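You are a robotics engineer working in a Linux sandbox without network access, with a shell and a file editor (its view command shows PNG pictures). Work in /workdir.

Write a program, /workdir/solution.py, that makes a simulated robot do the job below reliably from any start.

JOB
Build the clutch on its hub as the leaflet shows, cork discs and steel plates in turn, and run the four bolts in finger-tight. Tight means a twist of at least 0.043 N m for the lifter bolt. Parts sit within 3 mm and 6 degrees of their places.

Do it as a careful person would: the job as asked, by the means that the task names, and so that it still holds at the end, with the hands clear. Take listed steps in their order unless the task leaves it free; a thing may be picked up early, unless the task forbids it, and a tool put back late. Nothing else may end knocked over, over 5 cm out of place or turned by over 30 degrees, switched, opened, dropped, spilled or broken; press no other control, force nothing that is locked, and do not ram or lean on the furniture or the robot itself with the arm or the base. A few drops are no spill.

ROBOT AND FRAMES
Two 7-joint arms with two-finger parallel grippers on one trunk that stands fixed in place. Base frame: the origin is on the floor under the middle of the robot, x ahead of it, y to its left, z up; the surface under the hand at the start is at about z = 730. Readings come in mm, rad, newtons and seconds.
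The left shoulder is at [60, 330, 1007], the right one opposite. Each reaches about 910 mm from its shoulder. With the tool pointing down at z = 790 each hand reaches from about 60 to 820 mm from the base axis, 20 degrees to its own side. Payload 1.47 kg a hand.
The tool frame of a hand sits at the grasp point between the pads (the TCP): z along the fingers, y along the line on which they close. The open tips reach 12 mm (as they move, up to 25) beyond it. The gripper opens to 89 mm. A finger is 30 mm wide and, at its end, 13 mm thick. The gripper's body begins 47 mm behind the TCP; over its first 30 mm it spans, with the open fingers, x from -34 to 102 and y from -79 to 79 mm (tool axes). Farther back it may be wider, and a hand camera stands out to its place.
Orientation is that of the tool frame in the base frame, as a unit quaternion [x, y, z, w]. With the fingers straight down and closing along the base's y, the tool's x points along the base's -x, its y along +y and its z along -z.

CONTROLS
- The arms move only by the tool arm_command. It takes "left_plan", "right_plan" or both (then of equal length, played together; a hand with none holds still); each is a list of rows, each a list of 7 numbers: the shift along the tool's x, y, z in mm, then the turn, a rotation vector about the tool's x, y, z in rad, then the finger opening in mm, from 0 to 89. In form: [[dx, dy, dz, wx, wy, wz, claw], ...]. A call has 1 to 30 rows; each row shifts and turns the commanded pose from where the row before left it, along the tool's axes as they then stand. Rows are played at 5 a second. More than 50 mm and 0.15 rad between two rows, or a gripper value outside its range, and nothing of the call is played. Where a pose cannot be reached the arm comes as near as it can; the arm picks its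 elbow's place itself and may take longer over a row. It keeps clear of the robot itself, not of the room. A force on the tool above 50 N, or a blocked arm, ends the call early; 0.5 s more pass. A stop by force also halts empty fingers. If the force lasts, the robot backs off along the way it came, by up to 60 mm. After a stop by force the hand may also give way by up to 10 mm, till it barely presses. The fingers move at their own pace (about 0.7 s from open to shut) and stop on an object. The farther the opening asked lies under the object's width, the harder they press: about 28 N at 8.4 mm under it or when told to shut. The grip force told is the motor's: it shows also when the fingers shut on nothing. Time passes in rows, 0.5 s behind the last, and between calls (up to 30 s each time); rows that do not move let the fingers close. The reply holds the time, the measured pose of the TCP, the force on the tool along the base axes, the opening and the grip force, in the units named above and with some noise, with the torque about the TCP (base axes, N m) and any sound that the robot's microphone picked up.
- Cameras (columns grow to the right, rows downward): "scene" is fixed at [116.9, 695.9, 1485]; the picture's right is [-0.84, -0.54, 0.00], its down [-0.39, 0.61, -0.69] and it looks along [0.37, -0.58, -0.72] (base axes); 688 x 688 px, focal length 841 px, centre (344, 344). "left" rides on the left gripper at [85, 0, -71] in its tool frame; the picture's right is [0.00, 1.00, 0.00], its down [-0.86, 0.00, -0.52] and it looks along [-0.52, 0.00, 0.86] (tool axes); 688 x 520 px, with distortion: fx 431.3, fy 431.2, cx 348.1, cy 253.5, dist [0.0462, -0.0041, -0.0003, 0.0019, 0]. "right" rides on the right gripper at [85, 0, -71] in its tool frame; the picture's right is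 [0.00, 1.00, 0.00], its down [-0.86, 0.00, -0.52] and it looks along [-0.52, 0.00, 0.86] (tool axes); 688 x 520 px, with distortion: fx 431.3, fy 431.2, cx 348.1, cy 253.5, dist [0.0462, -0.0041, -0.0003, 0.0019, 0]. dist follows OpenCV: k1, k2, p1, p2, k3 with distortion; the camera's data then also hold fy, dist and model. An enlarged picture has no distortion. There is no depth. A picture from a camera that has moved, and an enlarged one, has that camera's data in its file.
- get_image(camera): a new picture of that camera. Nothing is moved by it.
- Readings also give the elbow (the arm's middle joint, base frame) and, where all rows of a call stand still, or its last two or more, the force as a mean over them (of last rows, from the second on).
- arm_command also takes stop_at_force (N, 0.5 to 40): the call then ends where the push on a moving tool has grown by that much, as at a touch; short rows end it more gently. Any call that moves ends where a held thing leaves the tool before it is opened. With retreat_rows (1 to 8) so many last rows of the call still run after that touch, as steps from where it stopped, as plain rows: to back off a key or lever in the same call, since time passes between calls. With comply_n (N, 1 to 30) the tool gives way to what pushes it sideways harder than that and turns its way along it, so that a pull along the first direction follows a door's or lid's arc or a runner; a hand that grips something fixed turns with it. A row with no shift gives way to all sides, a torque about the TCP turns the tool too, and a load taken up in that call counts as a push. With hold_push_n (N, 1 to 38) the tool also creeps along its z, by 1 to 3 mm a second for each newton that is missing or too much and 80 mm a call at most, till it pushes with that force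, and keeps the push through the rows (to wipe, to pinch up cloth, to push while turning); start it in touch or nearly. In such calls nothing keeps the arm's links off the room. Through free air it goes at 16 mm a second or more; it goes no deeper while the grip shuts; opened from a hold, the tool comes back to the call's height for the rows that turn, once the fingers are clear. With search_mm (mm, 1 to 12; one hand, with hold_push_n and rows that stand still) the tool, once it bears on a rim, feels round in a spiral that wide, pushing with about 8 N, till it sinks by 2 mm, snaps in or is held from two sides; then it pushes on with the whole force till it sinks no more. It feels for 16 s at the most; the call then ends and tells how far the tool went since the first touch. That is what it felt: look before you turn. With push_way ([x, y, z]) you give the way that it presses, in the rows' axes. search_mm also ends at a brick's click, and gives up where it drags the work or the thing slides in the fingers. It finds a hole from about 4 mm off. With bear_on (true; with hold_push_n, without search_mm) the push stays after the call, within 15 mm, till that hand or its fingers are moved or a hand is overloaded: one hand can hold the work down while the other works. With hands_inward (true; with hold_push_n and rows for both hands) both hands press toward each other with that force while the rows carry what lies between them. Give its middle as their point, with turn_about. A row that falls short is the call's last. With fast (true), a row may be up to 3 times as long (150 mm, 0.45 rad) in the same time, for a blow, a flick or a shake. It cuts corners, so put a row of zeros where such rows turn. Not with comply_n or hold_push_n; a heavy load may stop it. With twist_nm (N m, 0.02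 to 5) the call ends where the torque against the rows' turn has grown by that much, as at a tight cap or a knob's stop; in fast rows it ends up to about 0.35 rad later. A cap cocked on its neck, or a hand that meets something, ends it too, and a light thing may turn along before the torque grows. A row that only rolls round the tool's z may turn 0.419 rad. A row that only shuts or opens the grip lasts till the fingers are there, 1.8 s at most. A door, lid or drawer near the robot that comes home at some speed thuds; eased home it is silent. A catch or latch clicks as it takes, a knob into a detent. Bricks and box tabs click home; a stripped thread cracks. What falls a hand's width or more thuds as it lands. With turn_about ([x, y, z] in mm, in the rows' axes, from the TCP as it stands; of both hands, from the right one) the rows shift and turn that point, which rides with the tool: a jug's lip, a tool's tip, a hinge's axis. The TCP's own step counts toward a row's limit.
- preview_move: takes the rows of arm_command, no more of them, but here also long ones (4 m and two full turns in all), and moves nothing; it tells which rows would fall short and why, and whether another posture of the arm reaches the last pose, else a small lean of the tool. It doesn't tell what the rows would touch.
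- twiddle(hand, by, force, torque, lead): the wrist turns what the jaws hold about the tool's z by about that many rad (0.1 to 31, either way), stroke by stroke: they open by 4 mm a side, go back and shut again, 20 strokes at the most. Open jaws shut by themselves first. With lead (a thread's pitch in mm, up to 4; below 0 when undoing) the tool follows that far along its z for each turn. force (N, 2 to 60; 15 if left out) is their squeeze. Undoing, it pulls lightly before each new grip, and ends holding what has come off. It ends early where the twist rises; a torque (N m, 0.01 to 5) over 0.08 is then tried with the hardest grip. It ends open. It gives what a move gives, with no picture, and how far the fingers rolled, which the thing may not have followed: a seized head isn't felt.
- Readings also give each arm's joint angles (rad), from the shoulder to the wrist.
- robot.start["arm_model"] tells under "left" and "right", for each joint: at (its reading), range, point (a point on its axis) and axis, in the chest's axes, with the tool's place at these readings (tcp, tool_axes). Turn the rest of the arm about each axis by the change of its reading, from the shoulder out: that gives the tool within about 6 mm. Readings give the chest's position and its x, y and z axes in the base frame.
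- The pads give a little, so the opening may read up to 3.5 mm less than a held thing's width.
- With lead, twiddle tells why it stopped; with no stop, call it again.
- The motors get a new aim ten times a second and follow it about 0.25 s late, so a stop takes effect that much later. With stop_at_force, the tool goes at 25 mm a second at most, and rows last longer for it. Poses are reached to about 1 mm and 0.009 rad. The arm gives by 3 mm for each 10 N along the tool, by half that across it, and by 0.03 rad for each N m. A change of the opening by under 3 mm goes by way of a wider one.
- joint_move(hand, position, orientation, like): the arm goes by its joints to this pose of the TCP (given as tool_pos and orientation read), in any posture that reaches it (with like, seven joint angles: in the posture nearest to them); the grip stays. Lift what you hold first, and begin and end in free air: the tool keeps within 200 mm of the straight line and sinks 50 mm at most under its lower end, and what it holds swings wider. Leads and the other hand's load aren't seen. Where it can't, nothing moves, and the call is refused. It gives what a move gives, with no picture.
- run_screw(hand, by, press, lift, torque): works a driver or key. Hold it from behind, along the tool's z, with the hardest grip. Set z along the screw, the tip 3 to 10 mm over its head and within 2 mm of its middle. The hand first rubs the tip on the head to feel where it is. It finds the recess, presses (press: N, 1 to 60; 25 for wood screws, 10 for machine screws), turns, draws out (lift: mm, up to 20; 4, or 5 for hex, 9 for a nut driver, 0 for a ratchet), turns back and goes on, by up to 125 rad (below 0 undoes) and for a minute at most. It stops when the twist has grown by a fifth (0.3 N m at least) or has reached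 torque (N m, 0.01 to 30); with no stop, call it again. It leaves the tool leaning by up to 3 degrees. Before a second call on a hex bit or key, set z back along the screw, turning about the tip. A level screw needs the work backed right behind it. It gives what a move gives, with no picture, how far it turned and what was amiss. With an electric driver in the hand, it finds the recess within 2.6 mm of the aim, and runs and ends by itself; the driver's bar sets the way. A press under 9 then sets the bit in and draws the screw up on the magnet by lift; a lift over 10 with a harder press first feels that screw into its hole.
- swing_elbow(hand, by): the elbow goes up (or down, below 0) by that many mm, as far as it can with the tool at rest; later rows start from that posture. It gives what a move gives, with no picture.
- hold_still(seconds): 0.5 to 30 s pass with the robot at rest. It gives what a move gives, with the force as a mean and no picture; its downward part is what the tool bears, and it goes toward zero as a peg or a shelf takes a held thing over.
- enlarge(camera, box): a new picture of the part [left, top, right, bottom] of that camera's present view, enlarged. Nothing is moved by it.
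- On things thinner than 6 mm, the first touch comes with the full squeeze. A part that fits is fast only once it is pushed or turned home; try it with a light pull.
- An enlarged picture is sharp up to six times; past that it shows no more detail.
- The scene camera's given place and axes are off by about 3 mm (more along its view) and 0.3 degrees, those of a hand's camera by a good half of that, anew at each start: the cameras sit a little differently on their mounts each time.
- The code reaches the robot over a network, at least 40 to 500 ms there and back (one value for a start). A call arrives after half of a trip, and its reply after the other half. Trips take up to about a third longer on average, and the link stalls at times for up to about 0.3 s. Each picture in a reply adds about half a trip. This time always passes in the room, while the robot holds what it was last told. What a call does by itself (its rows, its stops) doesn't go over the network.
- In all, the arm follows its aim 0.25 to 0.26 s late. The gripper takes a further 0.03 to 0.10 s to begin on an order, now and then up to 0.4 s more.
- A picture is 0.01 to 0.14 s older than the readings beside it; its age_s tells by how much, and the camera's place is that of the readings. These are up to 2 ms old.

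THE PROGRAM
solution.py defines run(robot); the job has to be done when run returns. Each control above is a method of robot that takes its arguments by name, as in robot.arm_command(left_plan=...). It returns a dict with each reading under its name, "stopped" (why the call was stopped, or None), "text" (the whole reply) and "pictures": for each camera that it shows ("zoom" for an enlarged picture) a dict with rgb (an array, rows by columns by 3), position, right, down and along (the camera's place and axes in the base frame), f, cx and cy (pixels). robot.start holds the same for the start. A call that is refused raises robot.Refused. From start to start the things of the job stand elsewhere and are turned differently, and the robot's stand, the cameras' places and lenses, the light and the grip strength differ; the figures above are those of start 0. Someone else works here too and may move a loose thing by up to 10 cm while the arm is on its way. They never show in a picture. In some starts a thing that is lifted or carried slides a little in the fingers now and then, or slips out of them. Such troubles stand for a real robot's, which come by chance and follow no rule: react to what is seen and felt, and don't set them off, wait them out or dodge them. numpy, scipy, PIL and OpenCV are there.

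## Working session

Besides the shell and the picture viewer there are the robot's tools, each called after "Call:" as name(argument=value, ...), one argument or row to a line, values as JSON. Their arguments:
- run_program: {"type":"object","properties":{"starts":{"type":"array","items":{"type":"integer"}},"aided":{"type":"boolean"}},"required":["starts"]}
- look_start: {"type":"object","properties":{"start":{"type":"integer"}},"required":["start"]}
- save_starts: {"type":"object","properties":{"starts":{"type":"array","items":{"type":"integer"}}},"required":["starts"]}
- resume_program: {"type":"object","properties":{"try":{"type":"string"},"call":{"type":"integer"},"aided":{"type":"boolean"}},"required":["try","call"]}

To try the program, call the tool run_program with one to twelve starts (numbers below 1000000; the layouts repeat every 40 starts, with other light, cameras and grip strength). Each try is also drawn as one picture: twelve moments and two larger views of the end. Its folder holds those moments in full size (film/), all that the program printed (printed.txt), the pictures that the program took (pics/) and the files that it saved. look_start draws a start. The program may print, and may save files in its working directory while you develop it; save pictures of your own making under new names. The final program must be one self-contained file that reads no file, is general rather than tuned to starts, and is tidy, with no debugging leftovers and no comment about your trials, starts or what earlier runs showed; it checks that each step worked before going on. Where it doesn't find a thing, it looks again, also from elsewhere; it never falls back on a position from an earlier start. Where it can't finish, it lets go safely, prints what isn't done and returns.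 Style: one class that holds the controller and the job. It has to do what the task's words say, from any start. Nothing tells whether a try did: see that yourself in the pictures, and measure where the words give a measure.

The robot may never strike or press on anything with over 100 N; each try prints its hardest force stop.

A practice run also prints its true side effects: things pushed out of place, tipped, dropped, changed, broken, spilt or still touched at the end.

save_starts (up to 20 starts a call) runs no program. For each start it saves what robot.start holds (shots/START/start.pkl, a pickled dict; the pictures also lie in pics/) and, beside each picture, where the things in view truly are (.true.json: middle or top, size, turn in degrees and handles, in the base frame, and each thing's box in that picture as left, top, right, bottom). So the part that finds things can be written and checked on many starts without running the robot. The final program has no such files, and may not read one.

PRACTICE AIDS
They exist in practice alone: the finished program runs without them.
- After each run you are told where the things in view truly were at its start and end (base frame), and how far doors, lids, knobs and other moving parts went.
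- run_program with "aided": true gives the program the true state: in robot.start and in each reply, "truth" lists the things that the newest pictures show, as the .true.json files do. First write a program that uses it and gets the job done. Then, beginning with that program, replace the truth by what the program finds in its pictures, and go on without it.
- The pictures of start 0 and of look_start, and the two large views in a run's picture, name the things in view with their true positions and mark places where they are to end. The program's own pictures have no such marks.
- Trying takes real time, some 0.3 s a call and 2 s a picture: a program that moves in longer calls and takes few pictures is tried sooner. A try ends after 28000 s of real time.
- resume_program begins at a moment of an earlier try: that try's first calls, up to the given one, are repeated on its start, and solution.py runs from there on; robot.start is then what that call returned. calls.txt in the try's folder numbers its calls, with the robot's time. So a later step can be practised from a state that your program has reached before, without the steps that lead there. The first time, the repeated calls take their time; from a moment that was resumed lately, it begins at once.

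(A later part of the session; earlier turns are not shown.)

```bash
cd /workdir; cat src/f_hint.py src/m_core.py
```

```text
# ------------------------------------------------------------------ finding
# The bench is mapped on a grid. A tint is the logarithm of red and of blue against green.

CELL = 2.0
GRID = np.moveaxis(np.mgrid[150:1000:CELL, -760:620:CELL], 0, -1)
PART_LEVEL = TABLE + 13
TINTS = {"wood": (0.2, -0.29), "grey": (0.05, -0.08), "yellow": (0.26, -0.54), "green": (-0.2, -0.22),
         "blue": (-0.13, 0.13), "navy": (-0.2, 0.42), "red": (0.62, -0.14)}
# How a loose part may lie: its tilt, the step between the headings to try and the doubt in its tilt, in degrees.
LIES = {"cork": [(0, 360, 6)], "steel": [(0, 360, 6)], "gold": [(0, 360, 6)], "star": [(0, 360, 7), (18, 60, 7)],
        "spring": [(0, 360, 2), (90, 30, 6), (45, 60, 15)],
        "bolt": [(0, 360, 2), (180, 360, 2), (72, 30, 6), (100, 30, 6), (36, 60, 14)]}


def disc(radius):
    size = 2 * int(radius / CELL) + 1
    return cv2.getStructuringElement(cv2.MORPH_ELLIPSE, (size, size))


def opened(mask, radius):
    return cv2.morphologyEx(mask.astype(np.uint8), cv2.MORPH_OPEN, disc(radius)) > 0


def closed(mask, radius):
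    return ~opened(~mask, radius)


def cells_of(points):
    cells = np.rint((np.reshape(points, (-1, 3))[:, :2] - GRID[0, 0]) / CELL).astype(int)
    return tuple(np.clip(cells, 0, np.array(GRID.shape[:2]) - 1).T)


def footprint(points, margin):
    """The cells within a margin of these points."""
    mask = np.zeros(GRID.shape[:2], np.uint8)
    mask[cells_of(points)] = 1
    return cv2.dilate(mask, disc(margin)) > 0


def plan_of(view, z):
    """A view laid on the grid at a height: its colours, its edges, and which surface each cell seems to be.

    An edge is a complex number with twice its direction as the phase.
    """
    pixels = project(view, np.dstack([GRID, np.full(GRID.shape[:2], z)]))
    blur = round(max(0.8, 0.6 * pixels_per_mm(view, on_level(view, view.centre, z))), 1)
    image, shown = sample(log_image(view, blur), pixels), sample(view.free, pixels, cv2.BORDER_CONSTANT) > 0
    colour = np.log(np.exp(image) - 19)
    tint = colour[..., [0, 2]] - colour[..., [1]]
    woody = shown & (norm(tint - TINTS["wood"]) < 0.15)
    if woody.sum() > 500:
        tint += TINTS["wood"] - np.median(tint[woody], 0)
    labels = np.argmin([norm(tint - np.float32(reference)) for reference in TINTS.values()], 0)
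    dx, dy = (cv2.Sobel(image, cv2.CV_32F, a, b) / 4 for a, b in ((0, 1), (1, 0)))
    edges = ((dx + 1j * dy) ** 2).sum(-1)
    edges *= cv2.erode(shown.astype(np.uint8), disc(CELL)) / (abs(edges) + 0.15 ** 2)
    return Record(view=view, z=z, light=image.mean(-1), tint=tint, shown=shown, edges=edges,
                  **{name: shown & (labels == k) for k, name in enumerate(TINTS)})


def explained_by(plan, things, margin):
    """The cells on which these things appear."""
    points = np.vstack([np.zeros((0, 3))] + [skin(thing) for thing in things])
    return footprint(on_level(plan.view, project(plan.view, points), plan.z), margin)


def ground_in(plan, things):
    """For each cell the height of the bench, a board or a rib; ribs show as thin light lines."""
    bare = plan.shown & ~explained_by(plan, things, 3)
    painted, wooden = (cv2.GaussianBlur(np.float32(mask & bare), (0, 0), 2)
                       for mask in (plan.yellow | plan.green | plan.blue | plan.navy, plan.wood))
    board = painted > wooden
    lines = cv2.morphologyEx(np.where(bare, plan.light, plan.light.max()), cv2.MORPH_TOPHAT, disc(4)) * bare
    lines = np.uint8(lines > np.where(cv2.erode(np.uint8(board), disc(4)), 0.06, 0.16))
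    _, labels, sizes, _ = cv2.connectedComponentsWithStats(lines)
    ribs = cv2.dilate(lines * (sizes[labels, cv2.CC_STAT_AREA] > 5), disc(2)) > 0
    return np.select([ribs, board], [RIB_TOP, BOARD_TOP], TABLE)


def on_circles(values, radii, width, waves=0):
    """For each cell, the mean of the values on circles round it, weighted by a wave along them."""
    offsets = np.add.outer(np.arange(-36, 37), 1j * np.arange(-36, 37)) * CELL
    band = sum(np.exp(-0.5 * ((abs(offsets) - radius) / width) ** 2) / radius for radius in radii)
    kernel = band / band.sum() * np.exp(1j * waves * np.angle(offsets))
    parts = (np.real, np.imag) if waves else (np.real,)
    return sum(cv2.filter2D(np.float32(part(values)), -1, np.float32(part(kernel))) for part in parts)


def peaks_of(plan, response, least, apart):
    cells = np.nonzero((response > least) & (response >= cv2.dilate(response, disc(apart))))
    log('peaks', np.c_[GRID[cells], 100 * response[cells]].round().astype(int).tolist()[:12])  #D
    return [np.r_[cell, plan.z] for cell in GRID[cells][np.argsort(-response[cells])]]


def hub_hints(plan):
    """Middles of grey discs with red round them, most likely first."""
    return peaks_of(plan, on_circles(plan.red, (62,), 4) * on_circles(plan.grey, (12, 28, 42), 5), 0.08, 30)


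def round_hints(plan, things, allowed):
    """Middles of what may be plates (two circles) or cork discs (a reddish band) other than these things."""
    new = plan.shown & ~explained_by(plan, things, 3)
    redness = cv2.morphologyEx(cv2.blur(plan.tint @ np.float32([1, 0.5]), (2, 2)), cv2.MORPH_TOPHAT, disc(10))
    edges, band = plan.edges * new, np.minimum(redness / 0.16, 1) * new
    response = np.max([on_circles(edges, (40.4, 51), 1.6, 2), on_circles(edges, (31, 54.5), 1.6, 2),
                       on_circles(band, (45.5,), 2) - on_circles(band, (33, 58), 2)], 0)
    return peaks_of(plan, response * allowed, 0.27, 6)


def star_hints(plan, allowed):
    """Middles of dark rings the size of the star plate's bearing with metal round them."""
    darkness = on_circles(plan.light, (13,), 1) - on_circles(plan.light, (8,), 1)
    return peaks_of(plan, darkness * on_circles(plan.grey, (4, 8, 11), 1.5) * allowed, 0.36, 16)


def patch_hints(plan, things, allowed, kind):
    """Middles of patches with the colour and size of a spring or bolt; the things begin with the hub."""
    base = norm(GRID - on_level(plan.view, project(plan.view, things[0].pose[0]), plan.z)[:2]) < FLANGE
    if kind == "spring":
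        mask = closed((plan.navy | plan.blue & base) & ~explained_by(plan, things[1:], 3), 8)
    else:
        mask = opened((plan.grey | plan.wood & base) & ~explained_by(plan, things, 4), CELL)
    count, labels = cv2.connectedComponents((mask & allowed).astype(np.uint8))
    patches = sorted((np.nonzero(labels == label) for label in range(1, count)), key=lambda cells: -len(cells[0]))
    return [np.r_[GRID[cells].mean(0), plan.z] for cells in patches
            if 8 <= len(cells[0]) <= 350 and plan.light[cells].std() > 0.07]


def first_guess(view, kind, axes, point, floor, covers):
    """The pose on a floor at which what shows of a part appears in the direction of a point."""
    points, pixel = SURFACES[kind][::3] @ axes.T, project(view, point)
    lift = floor - points[:, 2].min()
    origin = np.r_[on_level(view, pixel, lift + points[:, 2].mean())[:2] - points[:, :2].mean(0), lift]
    for _ in range(3 if kind in SLIM else 0):
        shown = (points + origin)[~behind_things(points + origin, view, covers[:1])]
        if len(shown):
            origin += 0.8 * (on_level(view, pixel, shown[:, 2].mean()) - shown.mean(0))
    return origin, axes


def recognise(view, point, kinds, floor, covers):
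    """The part of one of these kinds that a view shows best in the direction of a point."""
    ray = np.r_[(view.pose[0] - point) / (view.pose[0] - point)[2], 0, 0, 0]
    fits = []
    for kind in kinds:
        for tilt, step, doubt in LIES[kind]:
            prior = spread(2.5, 0.7, doubt, 0.4 * step if 20 < tilt < 160 else 3) + 4.5 ** 2 * np.outer(ray, ray)
            for angle in range(0, 180 if tilt == 90 else 360, step):
                pose = first_guess(view, kind, about_z(angle) @ about_y(tilt), point, floor, covers)
                found = fit(view, kind, pose, prior, covers, True)
                fits.append((found.score + found.proof - 0.012 * doubt, found))
            best = max(fits, key=itemgetter(0))[1]
            if convincing(best, 0.2):
                return best
    return best


def lies_on(upper, lower):
    """Whether one thing lies over a part of another."""
    if upper is lower or norm(middle(upper) - middle(lower)) > SHAPES[upper.kind].radius + SHAPES[lower.kind].radius:
        return False
    tops, bottoms = skin(upper), skin(lower)
    first, second = np.nonzero(cdist(tops[:, :2], bottoms[:, :2]) < 1.5)
    return len(first) > 12 and (tops[first, 2] - bottoms[second, 2]).mean() > 0


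# ------------------------------------------------------------------ the job

class Clutch:
    """Drives the robot and builds the clutch."""

    def __init__(self, robot):
        self.robot = robot
        self.state = dict(robot.start)
        self.arms = {hand: self.read_arm(hand) for hand in HANDS}
        self.aim = {hand: self.measured(hand) for hand in HANDS}
        self.claw = {hand: self.opening(hand) for hand in HANDS}
        self.mount = {hand: MOUNT for hand in HANDS}
        self.bench_edge = -487.0
        self.leaflet = np.zeros((0, 4))
        self.bench = np.zeros(GRID.shape[:2], np.uint8)
        self.area, self.plain = self.bench > 0, self.bench > 0
        self.ground = np.full(GRID.shape[:2], TABLE)
        self.tried, self.setbacks = [], []
        self.hub, self.sightings = None, []
        self.loose, self.built = [], []
        self.load = dict.fromkeys(HANDS)

    # -------------------------------------------------------------- readings

    def read_arm(self, hand):
        model = self.state["arm_model"][hand]
        chest, points = np.array(self.state["chest position"], float), np.array(model["point"], float)
        return Record(chest=chest, points=points, axes=unit(model["axis"]), at=np.array(model["at"]),
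                      limits=np.array(model["range"]), shoulder=chest + points[0],
                      tool=(np.array(model["tcp"]), np.array(model["tool_axes"]).T),
                      side=1 if hand == "right" else -1)

    def call(self, control, **arguments):
        reply = getattr(self.robot, control)(**arguments)
        self.state.update(reply)
        return reply

    def measured(self, hand):
        return (np.array(self.state[hand + "_tool_pos"], float),
                Rotation.from_quat(self.state[hand + "_orientation"]).as_matrix())

    def opening(self, hand):
        return float(np.clip(self.state[hand + "_opening"], 0, WIDE_OPEN))

    def tool(self, hand):
        """Best guess of the tool's pose: the reading and the aim each err by about as much."""
        change = change_between(self.aim[hand], self.measured(hand))
        return moved(self.aim[hand], change * (0.55 if norm(change[:3]) < 3 else 1))

    # ---------------------------------------------------------------- motion

    def play(self, hand, rows, **options):
        """Plays rows; tells whether they ran to their end."""
        rows = [[float(value) for value in row] for row in rows]
        reply = self.call("arm_command", **{hand + "_plan": rows}, **options)
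        for row in rows:
            self.aim[hand] = compose(self.aim[hand], (row[:3], turn(row[3:6])))
        gave_way = "hold_push_n" in options or "comply_n" in options
        if reply["stopped"] or gave_way or norm(self.aim[hand][0] - self.measured(hand)[0]) > 8:
            self.aim[hand] = self.measured(hand)
        return not reply["stopped"]

    def follow(self, hand, poses, **options):
        """Moves the tool through poses, a row for each."""
        steps = [compose(inverse(a), b) for a, b in zip([self.aim[hand], *poses], poses)]
        rows = [[*shift, *turn_of(axes), self.claw[hand]] for shift, axes in steps]
        return all(self.play(hand, rows[k:k + 30], **options) for k in range(0, len(rows), 30))

    def slide(self, hand, pose, step=20.0, **options):
        """Moves the tool along a straight line, so many mm a row."""
        return self.follow(hand, poses_between(self.aim[hand], pose, step)[1:], **options)

    def shift(self, hand, offset, step=20.0, **options):
        return self.slide(hand, (self.aim[hand][0] + offset, self.aim[hand][1]), step, **options)

    def set_claw(self, hand, opening, rows=1):
        self.claw[hand] = float(np.clip(opening, 0, WIDE_OPEN))
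        self.play(hand, [[0, 0, 0, 0, 0, 0, self.claw[hand]]] * rows)

    def press(self, hand, force, way=-UP, rows=5, **options):
        """Creeps on along a way until the tool pushes with a force."""
        self.play(hand, [[0, 0, 0, 0, 0, 0, self.claw[hand]]] * rows, hold_push_n=force,
                  push_way=(way @ self.aim[hand][1]).tolist(), **options)

    def posture(self, hand, pose):
        """Joint angles that reach a pose and keep the arm off the wall, or None."""
        for lean in (0, 25, 50, 80):
            angles = arm_angles(self.arms[hand], pose, lean)
            if angles is None or hand == "left":
                return angles
            if forearm_edge(*arm_chain(self.arms[hand], angles)[:2]) > self.bench_edge:
                return angles
        return None

    def swing_to(self, hand, pose, angles, splits=3):
        """A move by the joints, split up if it is refused; tells whether it got there."""
        try:
            reply = self.call("joint_move", hand=hand, position=pose[0].tolist(), like=angles.tolist(),
                              orientation=Rotation.from_matrix(pose[1]).as_quat().tolist())
        except self.robot.Refused as refusal:
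            log('REFUSED', refusal)  #D
            between = 0.6 * self.joints(hand) + 0.4 * angles
            return (splits > 0 and self.swing_to(hand, arm_chain(self.arms[hand], between)[2], between, splits - 1)
                    and self.swing_to(hand, pose, angles, splits - 1))
        arrived = not reply["stopped"] and norm(self.measured(hand)[0] - pose[0]) < 6
        self.aim[hand] = pose if arrived else self.measured(hand)
        return arrived

    # -------------------------------------------------------------- pictures

    def picture(self, hand, box=(0, 0, *FRAME)):
        reply = self.call("enlarge", camera=hand, box=[int(side) for side in box])
        view = make_view(reply["pictures"]["zoom"])
        view.hand, view.tool = hand, self.tool(hand)
        view.pose = compose(view.tool, self.mount[hand])
        return view

    def look(self, hand, points=None, margin=8.0):
        """A picture, enlarged to these points and a margin in mm, with the fingers masked out."""
        box = (0, 0, *FRAME)
        if points is not None:
            local = to_local(compose(self.tool(hand), self.mount[hand]), np.atleast_2d(points))
            depth = np.maximum(local[:, 2:], 30)
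            pixels, pad = LENS_CENTRE + LENS_FOCAL * local[:, :2] / depth, LENS_FOCAL * margin / depth
            low, high = (np.clip(corner, 0, FRAME) for corner in ((pixels - pad).min(0), (pixels + pad).max(0)))
            size = FRAME * min(1, max(*((high - low) / FRAME), 0.17))
            corner = np.clip((low + high - size) / 2, 0, FRAME - size)
            box = (*corner, *(corner + size))
        view = self.picture(hand, box)
        for block in hand_boxes(self.opening(hand))[:6]:
            corners = project(view, to_world(view.tool, box_corners(block + [[-0.5], [0.5]])))
            cv2.fillConvexPoly(view.free, cv2.convexHull(np.rint(corners).astype(np.int32)), 0)
        return view

    def calibrate(self, hand):
        """Finds where the camera really sits on its hand, from the open fingers in its picture."""
        views = [self.picture(hand, (left, 248, left + 360, 520)) for left in (0, 328)]
        self.mount[hand] = mount_from_fingers(views, WIDE_OPEN - 0.1)
```

```bash
cd /workdir; cat src/n_travel.py src/o_find.py
```

```text
    # ---------------------------------------------------------------- travel

    def joints(self, hand):
        return np.array(self.state[hand + "_joint angles"], float)

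    def surroundings(self, apart_from=None):
        """All that stands on the bench."""
        things = without([self.hub, *self.built, *self.loose], apart_from) if self.hub else []
        base = [balls(to_world(self.hub.pose, BASE_PLATE), 3)] if self.hub else []
        return np.vstack([self.leaflet, *base] + [balls(skin(thing), 0) for thing in things])

    def obstacles(self, hand):
        """All that a hand must keep clear of, the other arm included."""
        other = HANDS[1 - HANDS.index(hand)]
        points, _, tool = arm_chain(self.arms[other], self.joints(other))
        others_hand = to_world(tool, [(0, 0, -20), (0, -35, -70), (0, 35, -70), (55, 0, -80), (0, 0, -140)])
        return np.vstack([self.surroundings(), arm_balls(points) + [0, 0, 0, 20], balls(others_hand, 70)])

    def room(self, pose, obstacles, opening, shut=None, floor=RIB_TOP + 4):
        """The least clearance of a hand at this pose; its body needs more than its fingers."""
        boxes = hand_boxes(opening, shut)
        local = to_local(pose, obstacles[:, :3])
        near = norm(local - [20, 0, -120]) < 200 + obstacles[:, 3]
        corners = to_world(pose, box_corners(boxes))
        gaps = np.minimum(box_gaps(boxes, local[near], obstacles[near, 3]),
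                          corners[..., 1].min(1) - self.bench_edge + 14)
        return min(gaps[:4].min(), gaps[4:6].min() - 2, gaps[6:].min() - 5, corners[4:, :, 2].min() - floor)

    def arm_room(self, hand, angles, obstacles):
        points, ways, _ = arm_chain(self.arms[hand], angles)
        links = arm_balls(points)
        gap = min(ball_gap(links, obstacles[obstacles[:, 2] > TABLE + 45]), links[:, 2].min() - TABLE - 85)
        if hand == "right":
            gap = min(gap, forearm_edge(points, ways) - self.bench_edge + 5, links[:, 1].min() - 50 - self.bench_edge)
        return gap

    def strain(self, hand, pose, obstacles):
        """How awkward a pose is for an arm, or None where the arm cannot take it."""
        angles = self.posture(hand, pose)
        if angles is None or abs(angles[5]) < 0.2 or abs(angles[6]) > 2.6 or self.arm_room(hand, angles, obstacles) < 0:
            return None
        return (max(0, abs(angles[6]) - 1.6) + max(0, abs(angles[4]) - 1.0) + 8 * max(0, 0.4 - abs(angles[5]))
                + 4 * max(0, 1.0 - angles[3]) + 3 * max(0, angles[3] - 2.7) + 2 * abs(angles[2]))

    def load_points(self, hand, pose):
        load = self.load[hand]
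        return to_world(compose(pose, load.held), SURFACES[load.kind][::5]) if load else np.zeros((0, 3))

    def lowest(self, hand, pose):
        corners = to_world(pose, box_corners(hand_boxes(self.opening(hand)))).reshape(-1, 3)
        return np.vstack([corners, self.load_points(hand, pose)])[:, 2].min()

    def lifted(self, hand, pose):
        return pose[0] + UP * max(0, CRUISE - self.lowest(hand, pose)), pose[1]

    def way_is_clear(self, hand, postures, obstacles):
        """Whether an arm that goes through these postures draws away from all that is near and meets nothing."""
        poses = [arm_chain(self.arms[hand], angles)[2] for angles in postures]
        changes = np.array([change_between(poses[0], pose) for pose in poses])
        steps = np.diff(changes, axis=0, prepend=0)
        gone = np.cumsum(norm(steps[:, :3]) + 100 * norm(steps[:, 3:]))
        rooms = []
        for angles, pose in zip(postures, poses):
            carried = self.load_points(hand, pose)
            gaps = [self.room(pose, obstacles, self.opening(hand)), self.arm_room(hand, angles, obstacles) + 12]
            if len(carried):
                near = obstacles[norm(obstacles[:, :3] - carried.mean(0)) < 80 + obstacles[:, 3]]
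                gaps += [ball_gap(balls(carried, 0), near), carried[:, 1].min() - self.bench_edge + 14]
            rooms.append(min(gaps))

        def keeps(values, enough, slope):
            ramps = np.minimum(values[0] + slope * gone, values[-1] + slope * (gone[-1] - gone))
            return (values >= np.minimum(enough, ramps - 2)).all()

        if norm(changes[:, :2]).max() < 8 and norm(changes[:, 3:]).max() < 0.1:
            return keeps(rooms, 2, 0)
        return keeps(rooms, 10, 0.1) and keeps([self.lowest(hand, pose) for pose in poses], TABLE + 50, 0.6)

    def swing_is_clear(self, hand, start, end, obstacles):
        count = int(max(norm(change_between(*(arm_chain(self.arms[hand], angles)[2] for angles in (start, end)))[:3]),
                        250 * abs(end - start).max()) / 22)
        return self.way_is_clear(hand, np.linspace(start, end, count + 3), obstacles)

    def line_is_clear(self, hand, start, end, obstacles):
        postures = [arm_angles(self.arms[hand], pose) for pose in poses_between(start, end, 25)]
        return (all(angles is not None and abs(angles[6]) < 2.7 for angles in postures)
                and abs(np.diff(postures, axis=0)).max() < 0.7 and self.arm_room(hand, postures[-1], obstacles) > 0
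                and self.way_is_clear(hand, postures, obstacles))

    def rest_pose(self, hand):
        return np.array([430, 470 if hand == "left" else self.bench_edge + 170, 1000.0]), hand_axes(180, 0)

    def rise(self, hand):
        """Lifts the tool straight up, and the elbow too if the arm has let it sink."""
        self.slide(hand, self.lifted(hand, self.aim[hand]))
        if abs(self.joints(hand)[2]) > 0.6:
            self.call("swing_elbow", hand=hand, by=300)
            log('ELBOW', np.degrees(self.joints(hand)).round())  #D

    def carry(self, hand, pose):
        """Takes the load to a pose along straight lines, without swinging it; tells whether it got there."""
        stops = [self.aim[hand], self.lifted(hand, self.aim[hand]), self.lifted(hand, pose), pose]
        legs, obstacles = list(zip(stops, stops[1:])), self.obstacles(hand)
        return (all(self.line_is_clear(hand, *leg, obstacles) for leg in legs)
                and not log('carry', hand, pose[0])  #D
                and self.follow(hand, [step for leg in legs for step in poses_between(*leg, 25)[1:]])
                and norm(self.measured(hand)[0] - pose[0]) < 6)

    def swing_by_route(self, hand, pose):
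        obstacles, over, rest = self.obstacles(hand), self.lifted(hand, pose), self.rest_pose(hand)
        high = self.lifted(hand, self.aim[hand])
        halfway, above = ((high[0] + over[0]) / 2 + [-40, 0, 80], rest[1]), (high[0] + 100 * UP, high[1])
        for route in ([], [over], [high], [high, over], [high, halfway, over], [above, over], [high, rest, over],
                      [above, rest, over]):
            route = [stop for stop in route if min(norm(change_between(stop, end)) for end in (self.aim[hand], pose)) > 1e-3]
            postures = [self.joints(hand)] + [self.posture(hand, stop) for stop in (*route, pose)]
            if all(angles is not None for angles in postures) and all(
                    self.swing_is_clear(hand, a, b, obstacles) for a, b in zip(postures, postures[1:])):
                log('travel', hand, len(route), pose[0], np.degrees(postures[-1]).round())  #D
                return all(self.swing_to(hand, stop, angles) for stop, angles in zip((*route, pose), postures[1:]))
        return False

    def travel(self, hand, pose):
        """Takes the tool, with its load if it has one, to a pose by a clear route; tells whether it got there."""
        if self.load[hand] and self.carry(hand, pose):
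            return True
        if not self.has_lost(hand) and self.swing_by_route(hand, pose):
            return True
        if self.has_lost(hand):
            return False
        log('RISE', hand, np.degrees(self.joints(hand)).round())  #D
        self.rise(hand)
        arrived = self.swing_by_route(hand, pose)
        if not arrived: log('NO TRAVEL', hand, pose[0], pose[1][:, 2], pose[1][:, 0])  #D
        return arrived

    def rest(self, hand):
        if norm(self.aim[hand][0] - self.rest_pose(hand)[0]) > 10:
            self.travel(hand, self.rest_pose(hand))

    def make_way_for(self, hand):
        self.rest(HANDS[1 - HANDS.index(hand)])

    def hands_for(self, point):
        return HANDS if point[1] > 0 else HANDS[::-1]

    def view_from(self, hand, point, distance, slopes=(90, 75, 62), bearings=range(0, 360, 45)):
        """Takes a camera to where it sees a point from one of these elevations and bearings."""
        self.make_way_for(hand)
        obstacles, choices = self.obstacles(hand), []
        for (rank, slope), bearing in product(enumerate(slopes), bearings):
            eye = point + distance * (spoke(float(bearing)) * np.cos(np.radians(slope)) + UP * np.sin(np.radians(slope)))
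            for roll in range(0, 360, 30) if slope < 89 or bearing == bearings[0] else ():
                camera = swing(-UP, point - eye) @ about_z(roll) @ about_x(180 - 9)
                pose = compose((eye, camera), inverse(self.mount[hand]))
                if degrees_between(pose[1][:, 2], -UP) < 78 and self.lowest(hand, pose) > TABLE + 45:
                    strain = self.strain(hand, pose, obstacles)
                    if strain is not None:
                        away = abs(self.posture(hand, pose) - self.joints(hand)).max()
                        choices.append((strain + 2.5 * rank + 0.5 * away, pose))
        poses = (pose for _, pose in sorted(choices, key=itemgetter(0))
                 if self.room(pose, obstacles, WIDE_OPEN, self.opening(hand)) > 12)
        arrived = any(self.travel(hand, pose) for pose in islice(poses, 4))
        if arrived and self.opening(hand) < WIDE_OPEN - 2:
            self.set_claw(hand, WIDE_OPEN)
        return arrived

    # --------------------------------------------------------------- looking

    def covers_of(self, thing):
        return without([self.hub, *self.built, *self.loose], thing)

    def see_again(self, hand, thing, doubt):
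        """Fits a thing anew where it is thought to be; tells whether it is there."""
        view = self.look(hand, skin(thing), 5 + 2 * np.sqrt(doubt[0, 0]))
        found = fit(view, thing.kind, thing.pose, doubt, self.covers_of(thing))
        log('  again', desc(found), 'moved', change_between(thing.pose, found.pose)[:3])  #D
        if convincing(found):
            thing.pose, thing.doubt = found.pose, found.doubt + camera_doubt(view, found)
        return convincing(found)

    def find_hub(self):
        """Looks over the bench for the hub; tells whether it is found."""
        for x, y in ((470, -110), (470, 130), (470, -290), (640, -110), (640, 130), (340, 0)):
            hand = self.hands_for((x, y))[0]
            if self.view_from(hand, np.array([x, y, TABLE]), OVERVIEW):
                for point in hub_hints(plan_of(self.look(hand), BASE_TOP + 15))[:3]:
                    view = self.look(hand, point, 95)
                    foot = on_level(view, project(view, point), BASE_TOP + FLANGE_TOP) - FLANGE_TOP * UP
                    hub = max((fit(view, "hub", (foot, about_z(yaw)), spread(5, 1, 0.3, 5)) for yaw in (0, -15, 15)),
                              key=attrgetter("score"))
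                    log('hub', desc(hub))  #D
                    if hub.score > LIKELY:
                        self.hub = hub
                        return True
        return False

    def see_hub(self, hand, view):
        """The hub and what is on it as this camera places them; while it is bare, the sighting is kept."""
        hub = self.hub
        if in_sight(view, skin(hub)).mean() > 0.6:
            found = fit(self.look(hand, skin(hub)), "hub", hub.pose, spread(2.5, 2, 0.3, 0.6), self.built)
            log('  hub', desc(found))  #D
            hub = found if found.score > LIKELY else hub
        if hub is not self.hub and not self.built:
            self.sightings.append((*hub.pose[0][:2], heading(hub.pose[1][:, 0]), pixels_per_mm(view, hub.pose[0]) ** 2))
            x, y, yaw = np.average(np.array(self.sightings)[:, :3], 0, [row[3] for row in self.sightings])
            self.hub.pose = (np.array([x, y, BASE_TOP]), about_z(yaw))
        shift = compose(hub.pose, inverse(self.hub.pose))
        return [hub] + [Record(kind=part.kind, pose=compose(shift, part.pose)) for part in self.built]

    def map_bench(self, plan):
        """Adds to the map of the bench, and from it finds the edge by the wall and the foot of the leaflet."""
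        ground = opened(plan.wood | plan.yellow | plan.green | plan.blue, 4).astype(np.uint8)
        outlines = cv2.findContours(ground, cv2.RETR_EXTERNAL, cv2.CHAIN_APPROX_SIMPLE)[0]
        cv2.drawContours(self.bench, [line for line in outlines if cv2.contourArea(line) > 2000], -1, 1, cv2.FILLED)
        self.plain |= opened(plan.shown & (abs(plan.edges) < 0.3), 12)
        offset = GRID - self.hub.pose[0][:2]
        inside = ((offset > WORK_AREA[0]) & (offset < WORK_AREA[1])).all(-1)
        rows, columns = ((self.bench * inside).sum(axis) > 40 for axis in (1, 0))
        self.bench_edge = min([self.bench_edge, *GRID[0, columns, 1]])
        beyond = np.cumsum(opened(self.bench == 0, 16) & (offset[..., 0] > 265), 0) > 0
        self.area = cv2.erode(np.uint8(np.outer(rows, columns) & ~beyond), disc(8)) > 0
        feet = GRID[beyond.argmax(0), np.arange(GRID.shape[1])][beyond.any(0) & inside.any(0)][::7]
        self.leaflet = np.array([(x + 8 + 0.4 * z, y, TABLE + z, 12) for x, y in feet for z in range(0, 300, 15)
                                 if x < self.hub.pose[0][0] + WORK_AREA[1][0] - 40]).reshape(-1, 4)

    def note(self, hand, point, kinds, fixed):
        """Looks closely at a hint, and lists the part that is there if it is a new one."""
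        view = self.look(hand, point, SHAPES[kinds[0]].radius + 18)
        on_base = (abs(to_local(self.hub.pose, point)[:2]) < BASE_SIZE).all()
        floor = BASE_TOP if on_base or kinds[0] not in SLIM else TABLE + 3
        found = recognise(view, point, kinds, floor, fixed + (self.loose if kinds == ROUND else []))
        log('  hint', kinds[0], point[:2], 'proof %.2f' % found.proof, desc(found))  #D
        if not convincing(found, 0.06):
            return
        wide = found.kind in ROUND
        taken = [middle(other) for other in self.loose + fixed[1:] if (other.kind in ROUND) == wide]
        taken += [] if wide else [to_world(fixed[0].pose, (*screw, 3)) for screw in SCREWS]
        apart = norm(project(view, np.reshape(taken, (-1, 3))) - project(view, middle(found)))
        if (apart > (3 if wide else 8) * pixels_per_mm(view, point)).all():
            found.doubt, found.failures = found.doubt + camera_doubt(view, found), 0
            self.loose.append(found)
            log('NEW', desc(found))  #D

    def take_stock(self, hand, centre, reach):
        """Brings the list of loose parts up to date, as far as the camera sees them round a point."""
        view = self.look(hand)
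        fixed = self.see_hub(hand, view) if norm((self.hub.pose[0] - centre)[:2]) < reach + 70 else [self.hub, *self.built]
        from_above = view.pose[1][2, 2] < -0.75
        if from_above:
            self.map_bench(plan_of(view, TABLE))
        for thing in list(self.loose):
            points = skin(thing)
            shown = (in_sight(view, points) & ~behind_things(points, view, fixed)).mean()
            if shown > 0.6 and norm((middle(thing) - centre)[:2]) < reach:
                if not self.see_again(hand, thing, thing.doubt + camera_doubt(view, thing)) and shown > 0.8:
                    self.loose = without(self.loose, thing)
                    log('GONE', desc(thing))  #D
        plan = plan_of(view, PART_LEVEL)
        if from_above:
            self.ground = np.where(plan.shown, ground_in(plan, fixed + self.loose), self.ground)
        allowed = self.area & (norm(GRID - centre[:2]) < reach) & (cv2.erode(np.uint8(plan.shown), disc(6)) > 0)
        unseen = allowed & (cv2.erode(np.uint8(plan.shown), disc(20)) > 0) & from_above
        for _ in range(12):
            hints = round_hints(plan, fixed + self.loose, unseen)
            if not hints:
                break
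            unseen &= ~footprint(hints[0], 8)
            self.note(hand, hints[0], ROUND, fixed)
        for point in star_hints(plan, allowed & ~explained_by(plan, fixed + self.of_kind("star") + self.of_kind("gold"), 6))[:2]:
            self.note(hand, point, ("star",), fixed)
        for kind in SLIM:
            for point in patch_hints(plan, fixed + self.loose, allowed, kind)[:8]:
                self.note(hand, point, (kind,), fixed)

    def inspect(self, point, distance, slopes=(90, 75, 62), bearings=range(0, 360, 45)):
        """Takes stock round a point with whichever camera can get there."""
        for hand in self.hands_for(point):
            if self.view_from(hand, point, distance, slopes, bearings):
                log('inspect', hand, point, distance, slopes)  #D
                self.take_stock(hand, point, 0.6 * distance)
                return

    def stations(self):
        """Points that cover the work area, those on the right of the hub first."""
        offsets = [(-20, -110), (205, -110), (205, -345), (-20, -345), (-20, 125), (205, 125), (205, 360), (-20, 360)]
        return [np.r_[self.hub.pose[0][:2] + offset, TABLE] for offset in offsets]

    def peek_under(self, bearing):
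        """Takes stock of what lies under the hub's flange on one side."""
        point = self.hub.pose[0] + 25 * spoke(float(bearing)) + 8 * UP
        self.inspect(point, 210, (33, 40), (bearing, bearing - 20, bearing + 20))

    def survey(self):
        for point in self.stations():
            self.inspect(point, OVERVIEW)
        for bearing in (135, 225, 315, 45):
            self.peek_under(bearing)

    def of_kind(self, kind):
        return [thing for thing in self.loose if thing.kind == kind]

    def search(self, kind, count):
        """Looks round, and again from elsewhere, till so many parts of a kind are known; tells whether they are."""
        looks = [partial(self.inspect, self.hub.pose[0], 300)]
        looks += [partial(self.peek_under, bearing) for bearing in range(0, 360, 60) if kind in SLIM]
        looks += [partial(self.inspect, point, distance, slopes)
                  for distance, slopes in ((OVERVIEW, (90, 75)), (320, (58, 70))) for point in self.stations()]
        while looks and len(self.of_kind(kind)) < count:
            looks.pop(0)()
        return len(self.of_kind(kind)) >= count
```

```bash
cd /workdir; cat src/p_handle.py
```

```text
    # ------------------------------------------------------------ picking up

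    def tries_at(self, pose):
        """How often the fingers have been set to work at about this pose."""
        return sum(norm(pose[0] - position) < 15 and abs(np.diag(axes.T @ pose[1])).min() > 0.88 for position, axes in self.tried)

    def clash(self, pose, opening):
        """How far the finger tips at this pose would be in a rib, a board or the bench."""
        x, y = np.mgrid[-15:16:2, -9:10:2].reshape(2, -1)
        tips = to_world(pose, np.c_[x, y + np.sign(y) * opening / 2, np.full(len(x), tip_reach(opening))])
        return (self.ground[cells_of(tips)] - tips[:, 2]).max()

    def best_grip(self, thing):
        """The hand and the grip that suit a thing best, or None."""
        obstacles, over_hub = self.surroundings(thing), (self.hub.pose[0] + 100 * UP, hand_axes(180, 0))
        handicaps = {hand: 2 * rank + 2 * (self.posture(hand, over_hub) is None) + 3 * self.setbacks.count((hand, thing.kind))
                     for rank, hand in enumerate(self.hands_for(middle(thing)))}
        grips = [(grip, compose(thing.pose, grip.local)) for grip in grips_on(thing)]
        grips = [(grip.cost + 4 * self.tries_at(pose) + 3 * np.clip(self.clash(pose, grip.opening) + 0.3, 0, 3), grip, pose)
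                 for grip, pose in grips]
        least, best = np.inf, None
        for cost, grip, pose in sorted(grips, key=itemgetter(0)):
            if cost + min(handicaps.values()) >= least:
                break
            room = self.room(pose, obstacles, grip.opening, grip.width)
            cost += 0 if grip.floored else 1.2 * max(0, 4 - room)
            stops = [(pose[0] + HOVER * grip.way + z * UP, pose[1]) for z in (0, 25, 60, 100)]
            for hand, handicap in handicaps.items():
                strain = self.strain(hand, pose, obstacles) if room > -0.3 and cost + handicap < least else None
                if strain is not None and cost + handicap + strain < least and all(
                        self.room(stop, obstacles, grip.opening) > min(room, 2) - 0.5
                        and self.strain(hand, stop, obstacles) is not None for stop in stops):
                    least, best = cost + handicap + strain, (hand, grip)
                    note = ('grip', hand, thing.kind, 'cost %.1f room %.1f' % (least, room), 'at', to_world(thing.pose, grip.point), 'below %.1f width %.1f clash %.1f' % (grip.below, grip.width, self.clash(pose, grip.opening)), 'z', pose[1][:, 2])  #D
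        if best: log(*note)  #D
        return best

    def close_in(self, hand, thing, grip):
        """Brings the open fingers round a thing; tells whether they are where they should be."""
        for _ in range(3):
            before, goal = self.push(hand), compose(thing.pose, grip.local)
            free = self.slide(hand, (goal[0] + grip.floored * UP, goal[1]), 3, stop_at_force=8)
            if grip.floored or not free:
                self.press(hand, 3, -grip.way)
            bears = self.push(hand) - before > 1.7
            if not self.see_again(hand, thing, spread(1, 1, 1, 1)):
                return False
            miss = to_world(self.tool(hand), to_local(grip.local, grip.point)) - to_world(thing.pose, grip.point)
            depth, aside = grip.below - miss @ grip.way, abs(miss @ goal[1][:, 1])
            log('  close in', miss, 'depth %.1f of %.1f aside %.1f' % (depth, grip.below, aside), 'push %.1f' % (self.push(hand) - before))  #D
            if aside < 2.5 and depth > grip.least and (bears or grip.floored or depth < grip.below + 1.4):
                return True
            if bears and aside < 2.5:
                return False
            self.shift(hand, 4 * grip.way)
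        return False

    def push(self, hand):
        return self.state[hand + "_force"][2]

    def holds(self, hand):
        load = self.load[hand]
        return load is not None and self.opening(hand) > load.width - 2.2

    def has_lost(self, hand):
        return self.load[hand] is not None and not self.holds(hand)

    def see_load(self, hand, doubt, also=()):
        """Measures where the held thing sits in the hand; gives the picture, or None if it is not seen."""
        load = self.load[hand]
        guess = Record(kind=load.kind, pose=compose(self.tool(hand), load.held))
        view = self.look(hand, np.vstack([skin(guess), *also]), 3)
        found = fit(view, load.kind, guess.pose, doubt)
        log('  load sc %.2f' % found.score, 'slid', change_between(load.held, compose(inverse(view.tool), found.pose)) * [1, 1, 1, 57, 57, 57], 'opening', self.opening(hand), self.state[hand + '_finger_force'])  #D
        if found.score < 0.4:
            return None
        load.held = compose(inverse(view.tool), found.pose)
        return view

    def lift_off(self, hand):
        """Raises the held thing, first drawing it out from under the hub's flange."""
        points = to_local(self.hub.pose, self.load_points(hand, self.aim[hand]))
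        under = (norm(points[:, :2]) < FLANGE + 4) & (points[:, 2] < FLANGE_TOP)
        if under.any():
            self.shift(hand, UP * np.clip(FLANGE_TOP - 7 - points[under, 2].max(), 1, 12), 3)
            way = unit(points.mean(0) * [1, 1, 0]) @ self.hub.pose[1].T
            self.shift(hand, way * (FLANGE + 7 - norm(points[:, :2]).min()), 4, stop_at_force=10)
        self.shift(hand, 26 * UP, 5)

    def pick_up(self, hand, thing, grip):
        """One go at picking a thing up; tells whether it is in the hand."""
        self.make_way_for(hand)
        self.set_claw(hand, grip.opening)
        pose = compose(thing.pose, grip.local)
        self.tried.append(pose)
        if not self.travel(hand, (pose[0] + HOVER * grip.way, pose[1])):
            return False
        if self.see_again(hand, thing, thing.doubt + spread(1, 1, 1, 1)) and self.close_in(hand, thing, grip):
            held = compose(inverse(self.tool(hand)), thing.pose)
            if thing.kind == "spring" and held[1][2, 2] > 0:
                held = compose(held, (SHAPES["spring"].height * UP, about_y(180)))
            self.set_claw(hand, grip.claw, 2)
            log('  shut', self.opening(hand), self.state[hand + '_finger_force'], self.state[hand + '_force'])  #D
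            self.load[hand] = Record(kind=thing.kind, held=held, width=grip.width)
            if self.holds(hand) and self.opening(hand) < grip.width + 2:
                self.lift_off(hand)
                if self.holds(hand) and self.see_load(hand, spread(1.5, 1.5, 3, 3)):
                    self.load[hand].width = self.opening(hand)
                    self.loose = without(self.loose, thing)
                    return True
            self.let_go(hand, grip.opening)
        self.shift(hand, 20 * grip.way)
        return False

    def let_go(self, hand, opening):
        self.load[hand] = None
        self.set_claw(hand, opening, 2)

    # ---------------------------------------------------------------- fitting

    def tool_for(self, hand, place, height):
        """The tool's pose that holds the load over its place on the hub, at a height."""
        goal = compose(self.hub.pose, (np.r_[place[0][:2], height], place[1]))
        return compose(goal, inverse(self.load[hand].held))

    def turns_for(self, hand, place, mouth):
        """The ways to turn the load over its place, best first, each with the height it can go down to."""
        load, obstacles, choices = self.load[hand], self.obstacles(hand), []
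        heights = np.arange(mouth + 6, max(place[0][2], mouth - 12), -0.5)
        for angle in range(0, 360, SHAPES[load.kind].period if load.kind not in SLIM else 15):
            turned = (place[0], place[1] @ about_z(angle))
            strains = [self.strain(hand, self.tool_for(hand, turned, mouth + rise), obstacles) for rise in (0, 50)]
            if None in strains:
                continue
            clear = bisect(heights, False, key=lambda z: self.room(self.tool_for(hand, turned, z), obstacles,
                                                                   load.width + RELEASE, load.width) < 0.8)
            if clear:
                depth = heights[clear - 1]
                away = abs(self.posture(hand, self.tool_for(hand, turned, mouth)) - self.joints(hand)).max()
                choices.append((max(strains) + 0.4 * away + 0.25 * depth + max(0, depth - mouth + 6), turned, depth))
        log('turns', [(round(float(c[0]), 1), round(float(c[2]), 1)) for c in sorted(choices, key=itemgetter(0))[:4]])  #D
        return [choice[1:] for choice in sorted(choices, key=itemgetter(0))]

    def hub_in(self, view, part):
        """The hub's pose as this view shows it, from whatever lies nearest to the part's place."""
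        if part.kind in RINGS:
            return fit(view, "hub", self.hub.pose, spread(1.2, 0.8, 0.3, 0.3), [part, *self.built])
        if part.kind in ("gold", "spring"):
            return fit(view, "posts", self.hub.pose, spread(1.2, 0.5, 0.05, 0.3))
        mark = next(thing for thing in self.built if thing.kind == ("gold" if part.kind == "star" else "star"))
        covers = [thing for thing in (part, *self.built) if thing.kind == part.kind]
        found = fit(view, mark.kind, mark.pose, spread(1.2, 0.5, 0.5, 0.5), covers)
        return Record(pose=(self.hub.pose[0] + found.pose[0] - mark.pose[0], self.hub.pose[1]), score=found.score)

    def line_up(self, hand, place, height, tolerance, tries=6):
        """Brings the load over its place until the picture shows it within the tolerance."""
        load, goal = self.load[hand], (np.r_[place[0][:2], height], place[1])
        posts = to_world(self.hub.pose, [(*post, POST_TOP) for post in POSTS])
        offsets = [np.zeros(3)]
        for attempt in range(tries):
            pose = self.tool_for(hand, place, height)
            self.slide(hand, (pose[0] + np.mean(offsets[-3:], 0), pose[1]), 3, stop_at_force=6)
            view = self.holds(hand) and self.see_load(hand, spread(0.7, 0.7, 1.5, 1.5), [posts - 7, posts + 7])
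            if not view:
                return False
            part = Record(kind=load.kind, pose=compose(view.tool, load.held))
            hub = self.hub_in(view, part)
            miss = change_between(compose(hub.pose, goal), part.pose)
            log('  miss', miss * [1, 1, 1, 57, 57, 57], 'hub', to_world(hub.pose, goal[0]) - to_world(self.hub.pose, goal[0]), 'sc %.2f' % hub.score, 'F', self.state[hand + '_force'])  #D
            if norm(miss[:2]) < tolerance * (1 + 0.15 * attempt) and norm(miss[3:]) < 0.04:
                return True
            asked = to_world(self.aim[hand], load.held[0]) - to_world(self.hub.pose, goal[0])
            offsets.append((asked - miss[:3]) * [1, 1, 0])
        return norm(miss[:2]) < 2.5 * tolerance

    def sink(self, hand, way_down, enough):
        """Lowers the load onto the posts; tells whether it went down far enough."""
        start = self.tool(hand)[0][2]
        if not self.shift(hand, -way_down * UP, 1.2, stop_at_force=3.5) and start - self.tool(hand)[0][2] < enough:
            self.press(hand, 5, rows=2, search_mm=2.5)
        log('  sank %.1f of %.1f' % (start - self.tool(hand)[0][2], way_down), self.state[hand + '_force'])  #D
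        return start - self.tool(hand)[0][2] >= enough

    def put_on(self, hand, place):
        """Takes the load to where it can be let go, unless it slips out; gives its place as it is turned, or None."""
        kind = self.load[hand].kind
        mouth = DRUM_TOP if kind in RINGS else POST_TOP
        over = {"cork": 0.7, "steel": 0.7, "bolt": 5}.get(kind, 2)
        for turned, depth in self.turns_for(hand, place, mouth)[:4]:
            height = max(depth, mouth + over)
            if self.travel(hand, self.tool_for(hand, turned, height + 14)) or self.has_lost(hand):
                break
        else:
            return None
        for _ in range(3):
            lined_up = self.holds(hand) and self.line_up(hand, turned, height, 0.9 if kind in RINGS else 0.7)
            if lined_up and (kind in RINGS or self.sink(hand, height - depth, height - max(depth + 1, mouth - 2.5))):
                return turned
            if self.has_lost(hand):
                return turned
            self.shift(hand, 6 * UP, 3)
        return None

    # ------------------------------------------------------------------ bolts

    def height_of(self, thing):
        return to_local(self.hub.pose, thing.pose[0])[2]

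    def see_bolt(self, hand, bolt):
        """Measures a bolt in its post; gives the way from the finger tips to their place on its head, or None."""
        view = self.look(hand, to_world(self.hub.pose, [(*post, POST_TOP + 6) for post in POSTS]), 12)
        hub = self.hub_in(view, bolt)
        seat = to_local(self.hub.pose, bolt.pose[0])
        found = fit(view, "bolt", (to_world(hub.pose, seat), bolt.pose[1]), spread(0.5, 2, 3, 3), any_twist=True)
        seat[2] = to_local(hub.pose, found.pose[0])[2]
        log('  bolt', desc(found), to_local(hub.pose, found.pose[0]), 'hub sc %.2f' % hub.score)  #D
        if min(found.score, hub.score) < 0.4:
            return None
        bolt.pose, bolt.seen = (to_world(self.hub.pose, seat), found.pose[1]), True
        return to_world(hub.pose, seat + 16.3 * UP) - to_world(view.tool, tip_reach(10) * UP)

    def strokes(self, hand, offset, rolls):
        """Moves by an offset and turns a bolt by strokes of so many rows; tells whether they met a twist."""
        start = (self.aim[hand][0] + offset, self.aim[hand][1])
        rows = [(0, 4), *[(ROLL, 4)] * rolls, (0, 4), (0, 15), *[(-ROLL, 15)] * rolls, (0, 15)]
        rows = [[0, 0, 0, 0, 0, np.radians(roll), claw] for roll, claw in rows] * (29 // len(rows))
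        if self.play(hand, [[*offset @ start[1], 0, 0, 0, 15]] + rows, twist_nm=FINGER_TIGHT):
            return False
        met = "torque" in self.state["stopped"]
        self.set_claw(hand, 15)
        self.slide(hand, start)
        return met

    def run_in(self, hand, bolt):
        """Turns a bolt with the fingers until it is down on its post and tight; tells whether it is.

        Beside other bolts the fingers only have room while they close along a side of the square of posts.
        """
        crowded = any(other.kind == "bolt" and 10 < norm(other.pose[0] - bolt.pose[0]) < 36 for other in self.built)
        self.set_claw(hand, 15)
        obstacles, over, choices = self.obstacles(hand), bolt.pose[0] + (tip_reach(10) + 26) * UP, []
        for rolls, side in product((2,) if crowded else (5, 2), range(0, 360, 90)):
            sweep = [(over, self.hub.pose[1] @ hand_axes(side + ROLL * (1 - k), 0)) for k in range(rolls + 1)]
            strains = [self.strain(hand, pose, obstacles) for pose in sweep]
            if (self.hub.pose[0] - over) @ sweep[0][1][:, 0] > 0 and None not in strains:
                choices.append((max(strains) - rolls, rolls, sweep[0]))
        rolls = next((rolls for _, rolls, pose in sorted(choices, key=itemgetter(0)) if self.travel(hand, pose)), 0)
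        if not rolls:
            return False
        met = tight = False
        for _ in range(36):
            before = heading(bolt.pose[1][:, 0])
            miss = self.see_bolt(hand, bolt)
            if miss is None:
                break
            log('HEIGHT %.1f' % self.height_of(bolt), 'hex %.1f' % wrap(heading(bolt.pose[1][:, 0]), 60), miss, self.state['t'])  #D
            tight = (met and abs(wrap(heading(bolt.pose[1][:, 0]) - before, 60)) < 4
                     and self.height_of(bolt) < BOLT_SEAT + 1.8)
            if tight:
                break
            if norm(miss) > 2.6:
                self.shift(hand, miss * 0.85, 2, stop_at_force=6)
            met = norm(miss) <= 2.6 and self.strokes(hand, 0.4 * miss - rolls * 0.12 * UP, rolls)
        self.shift(hand, 25 * UP)
        return tight
```

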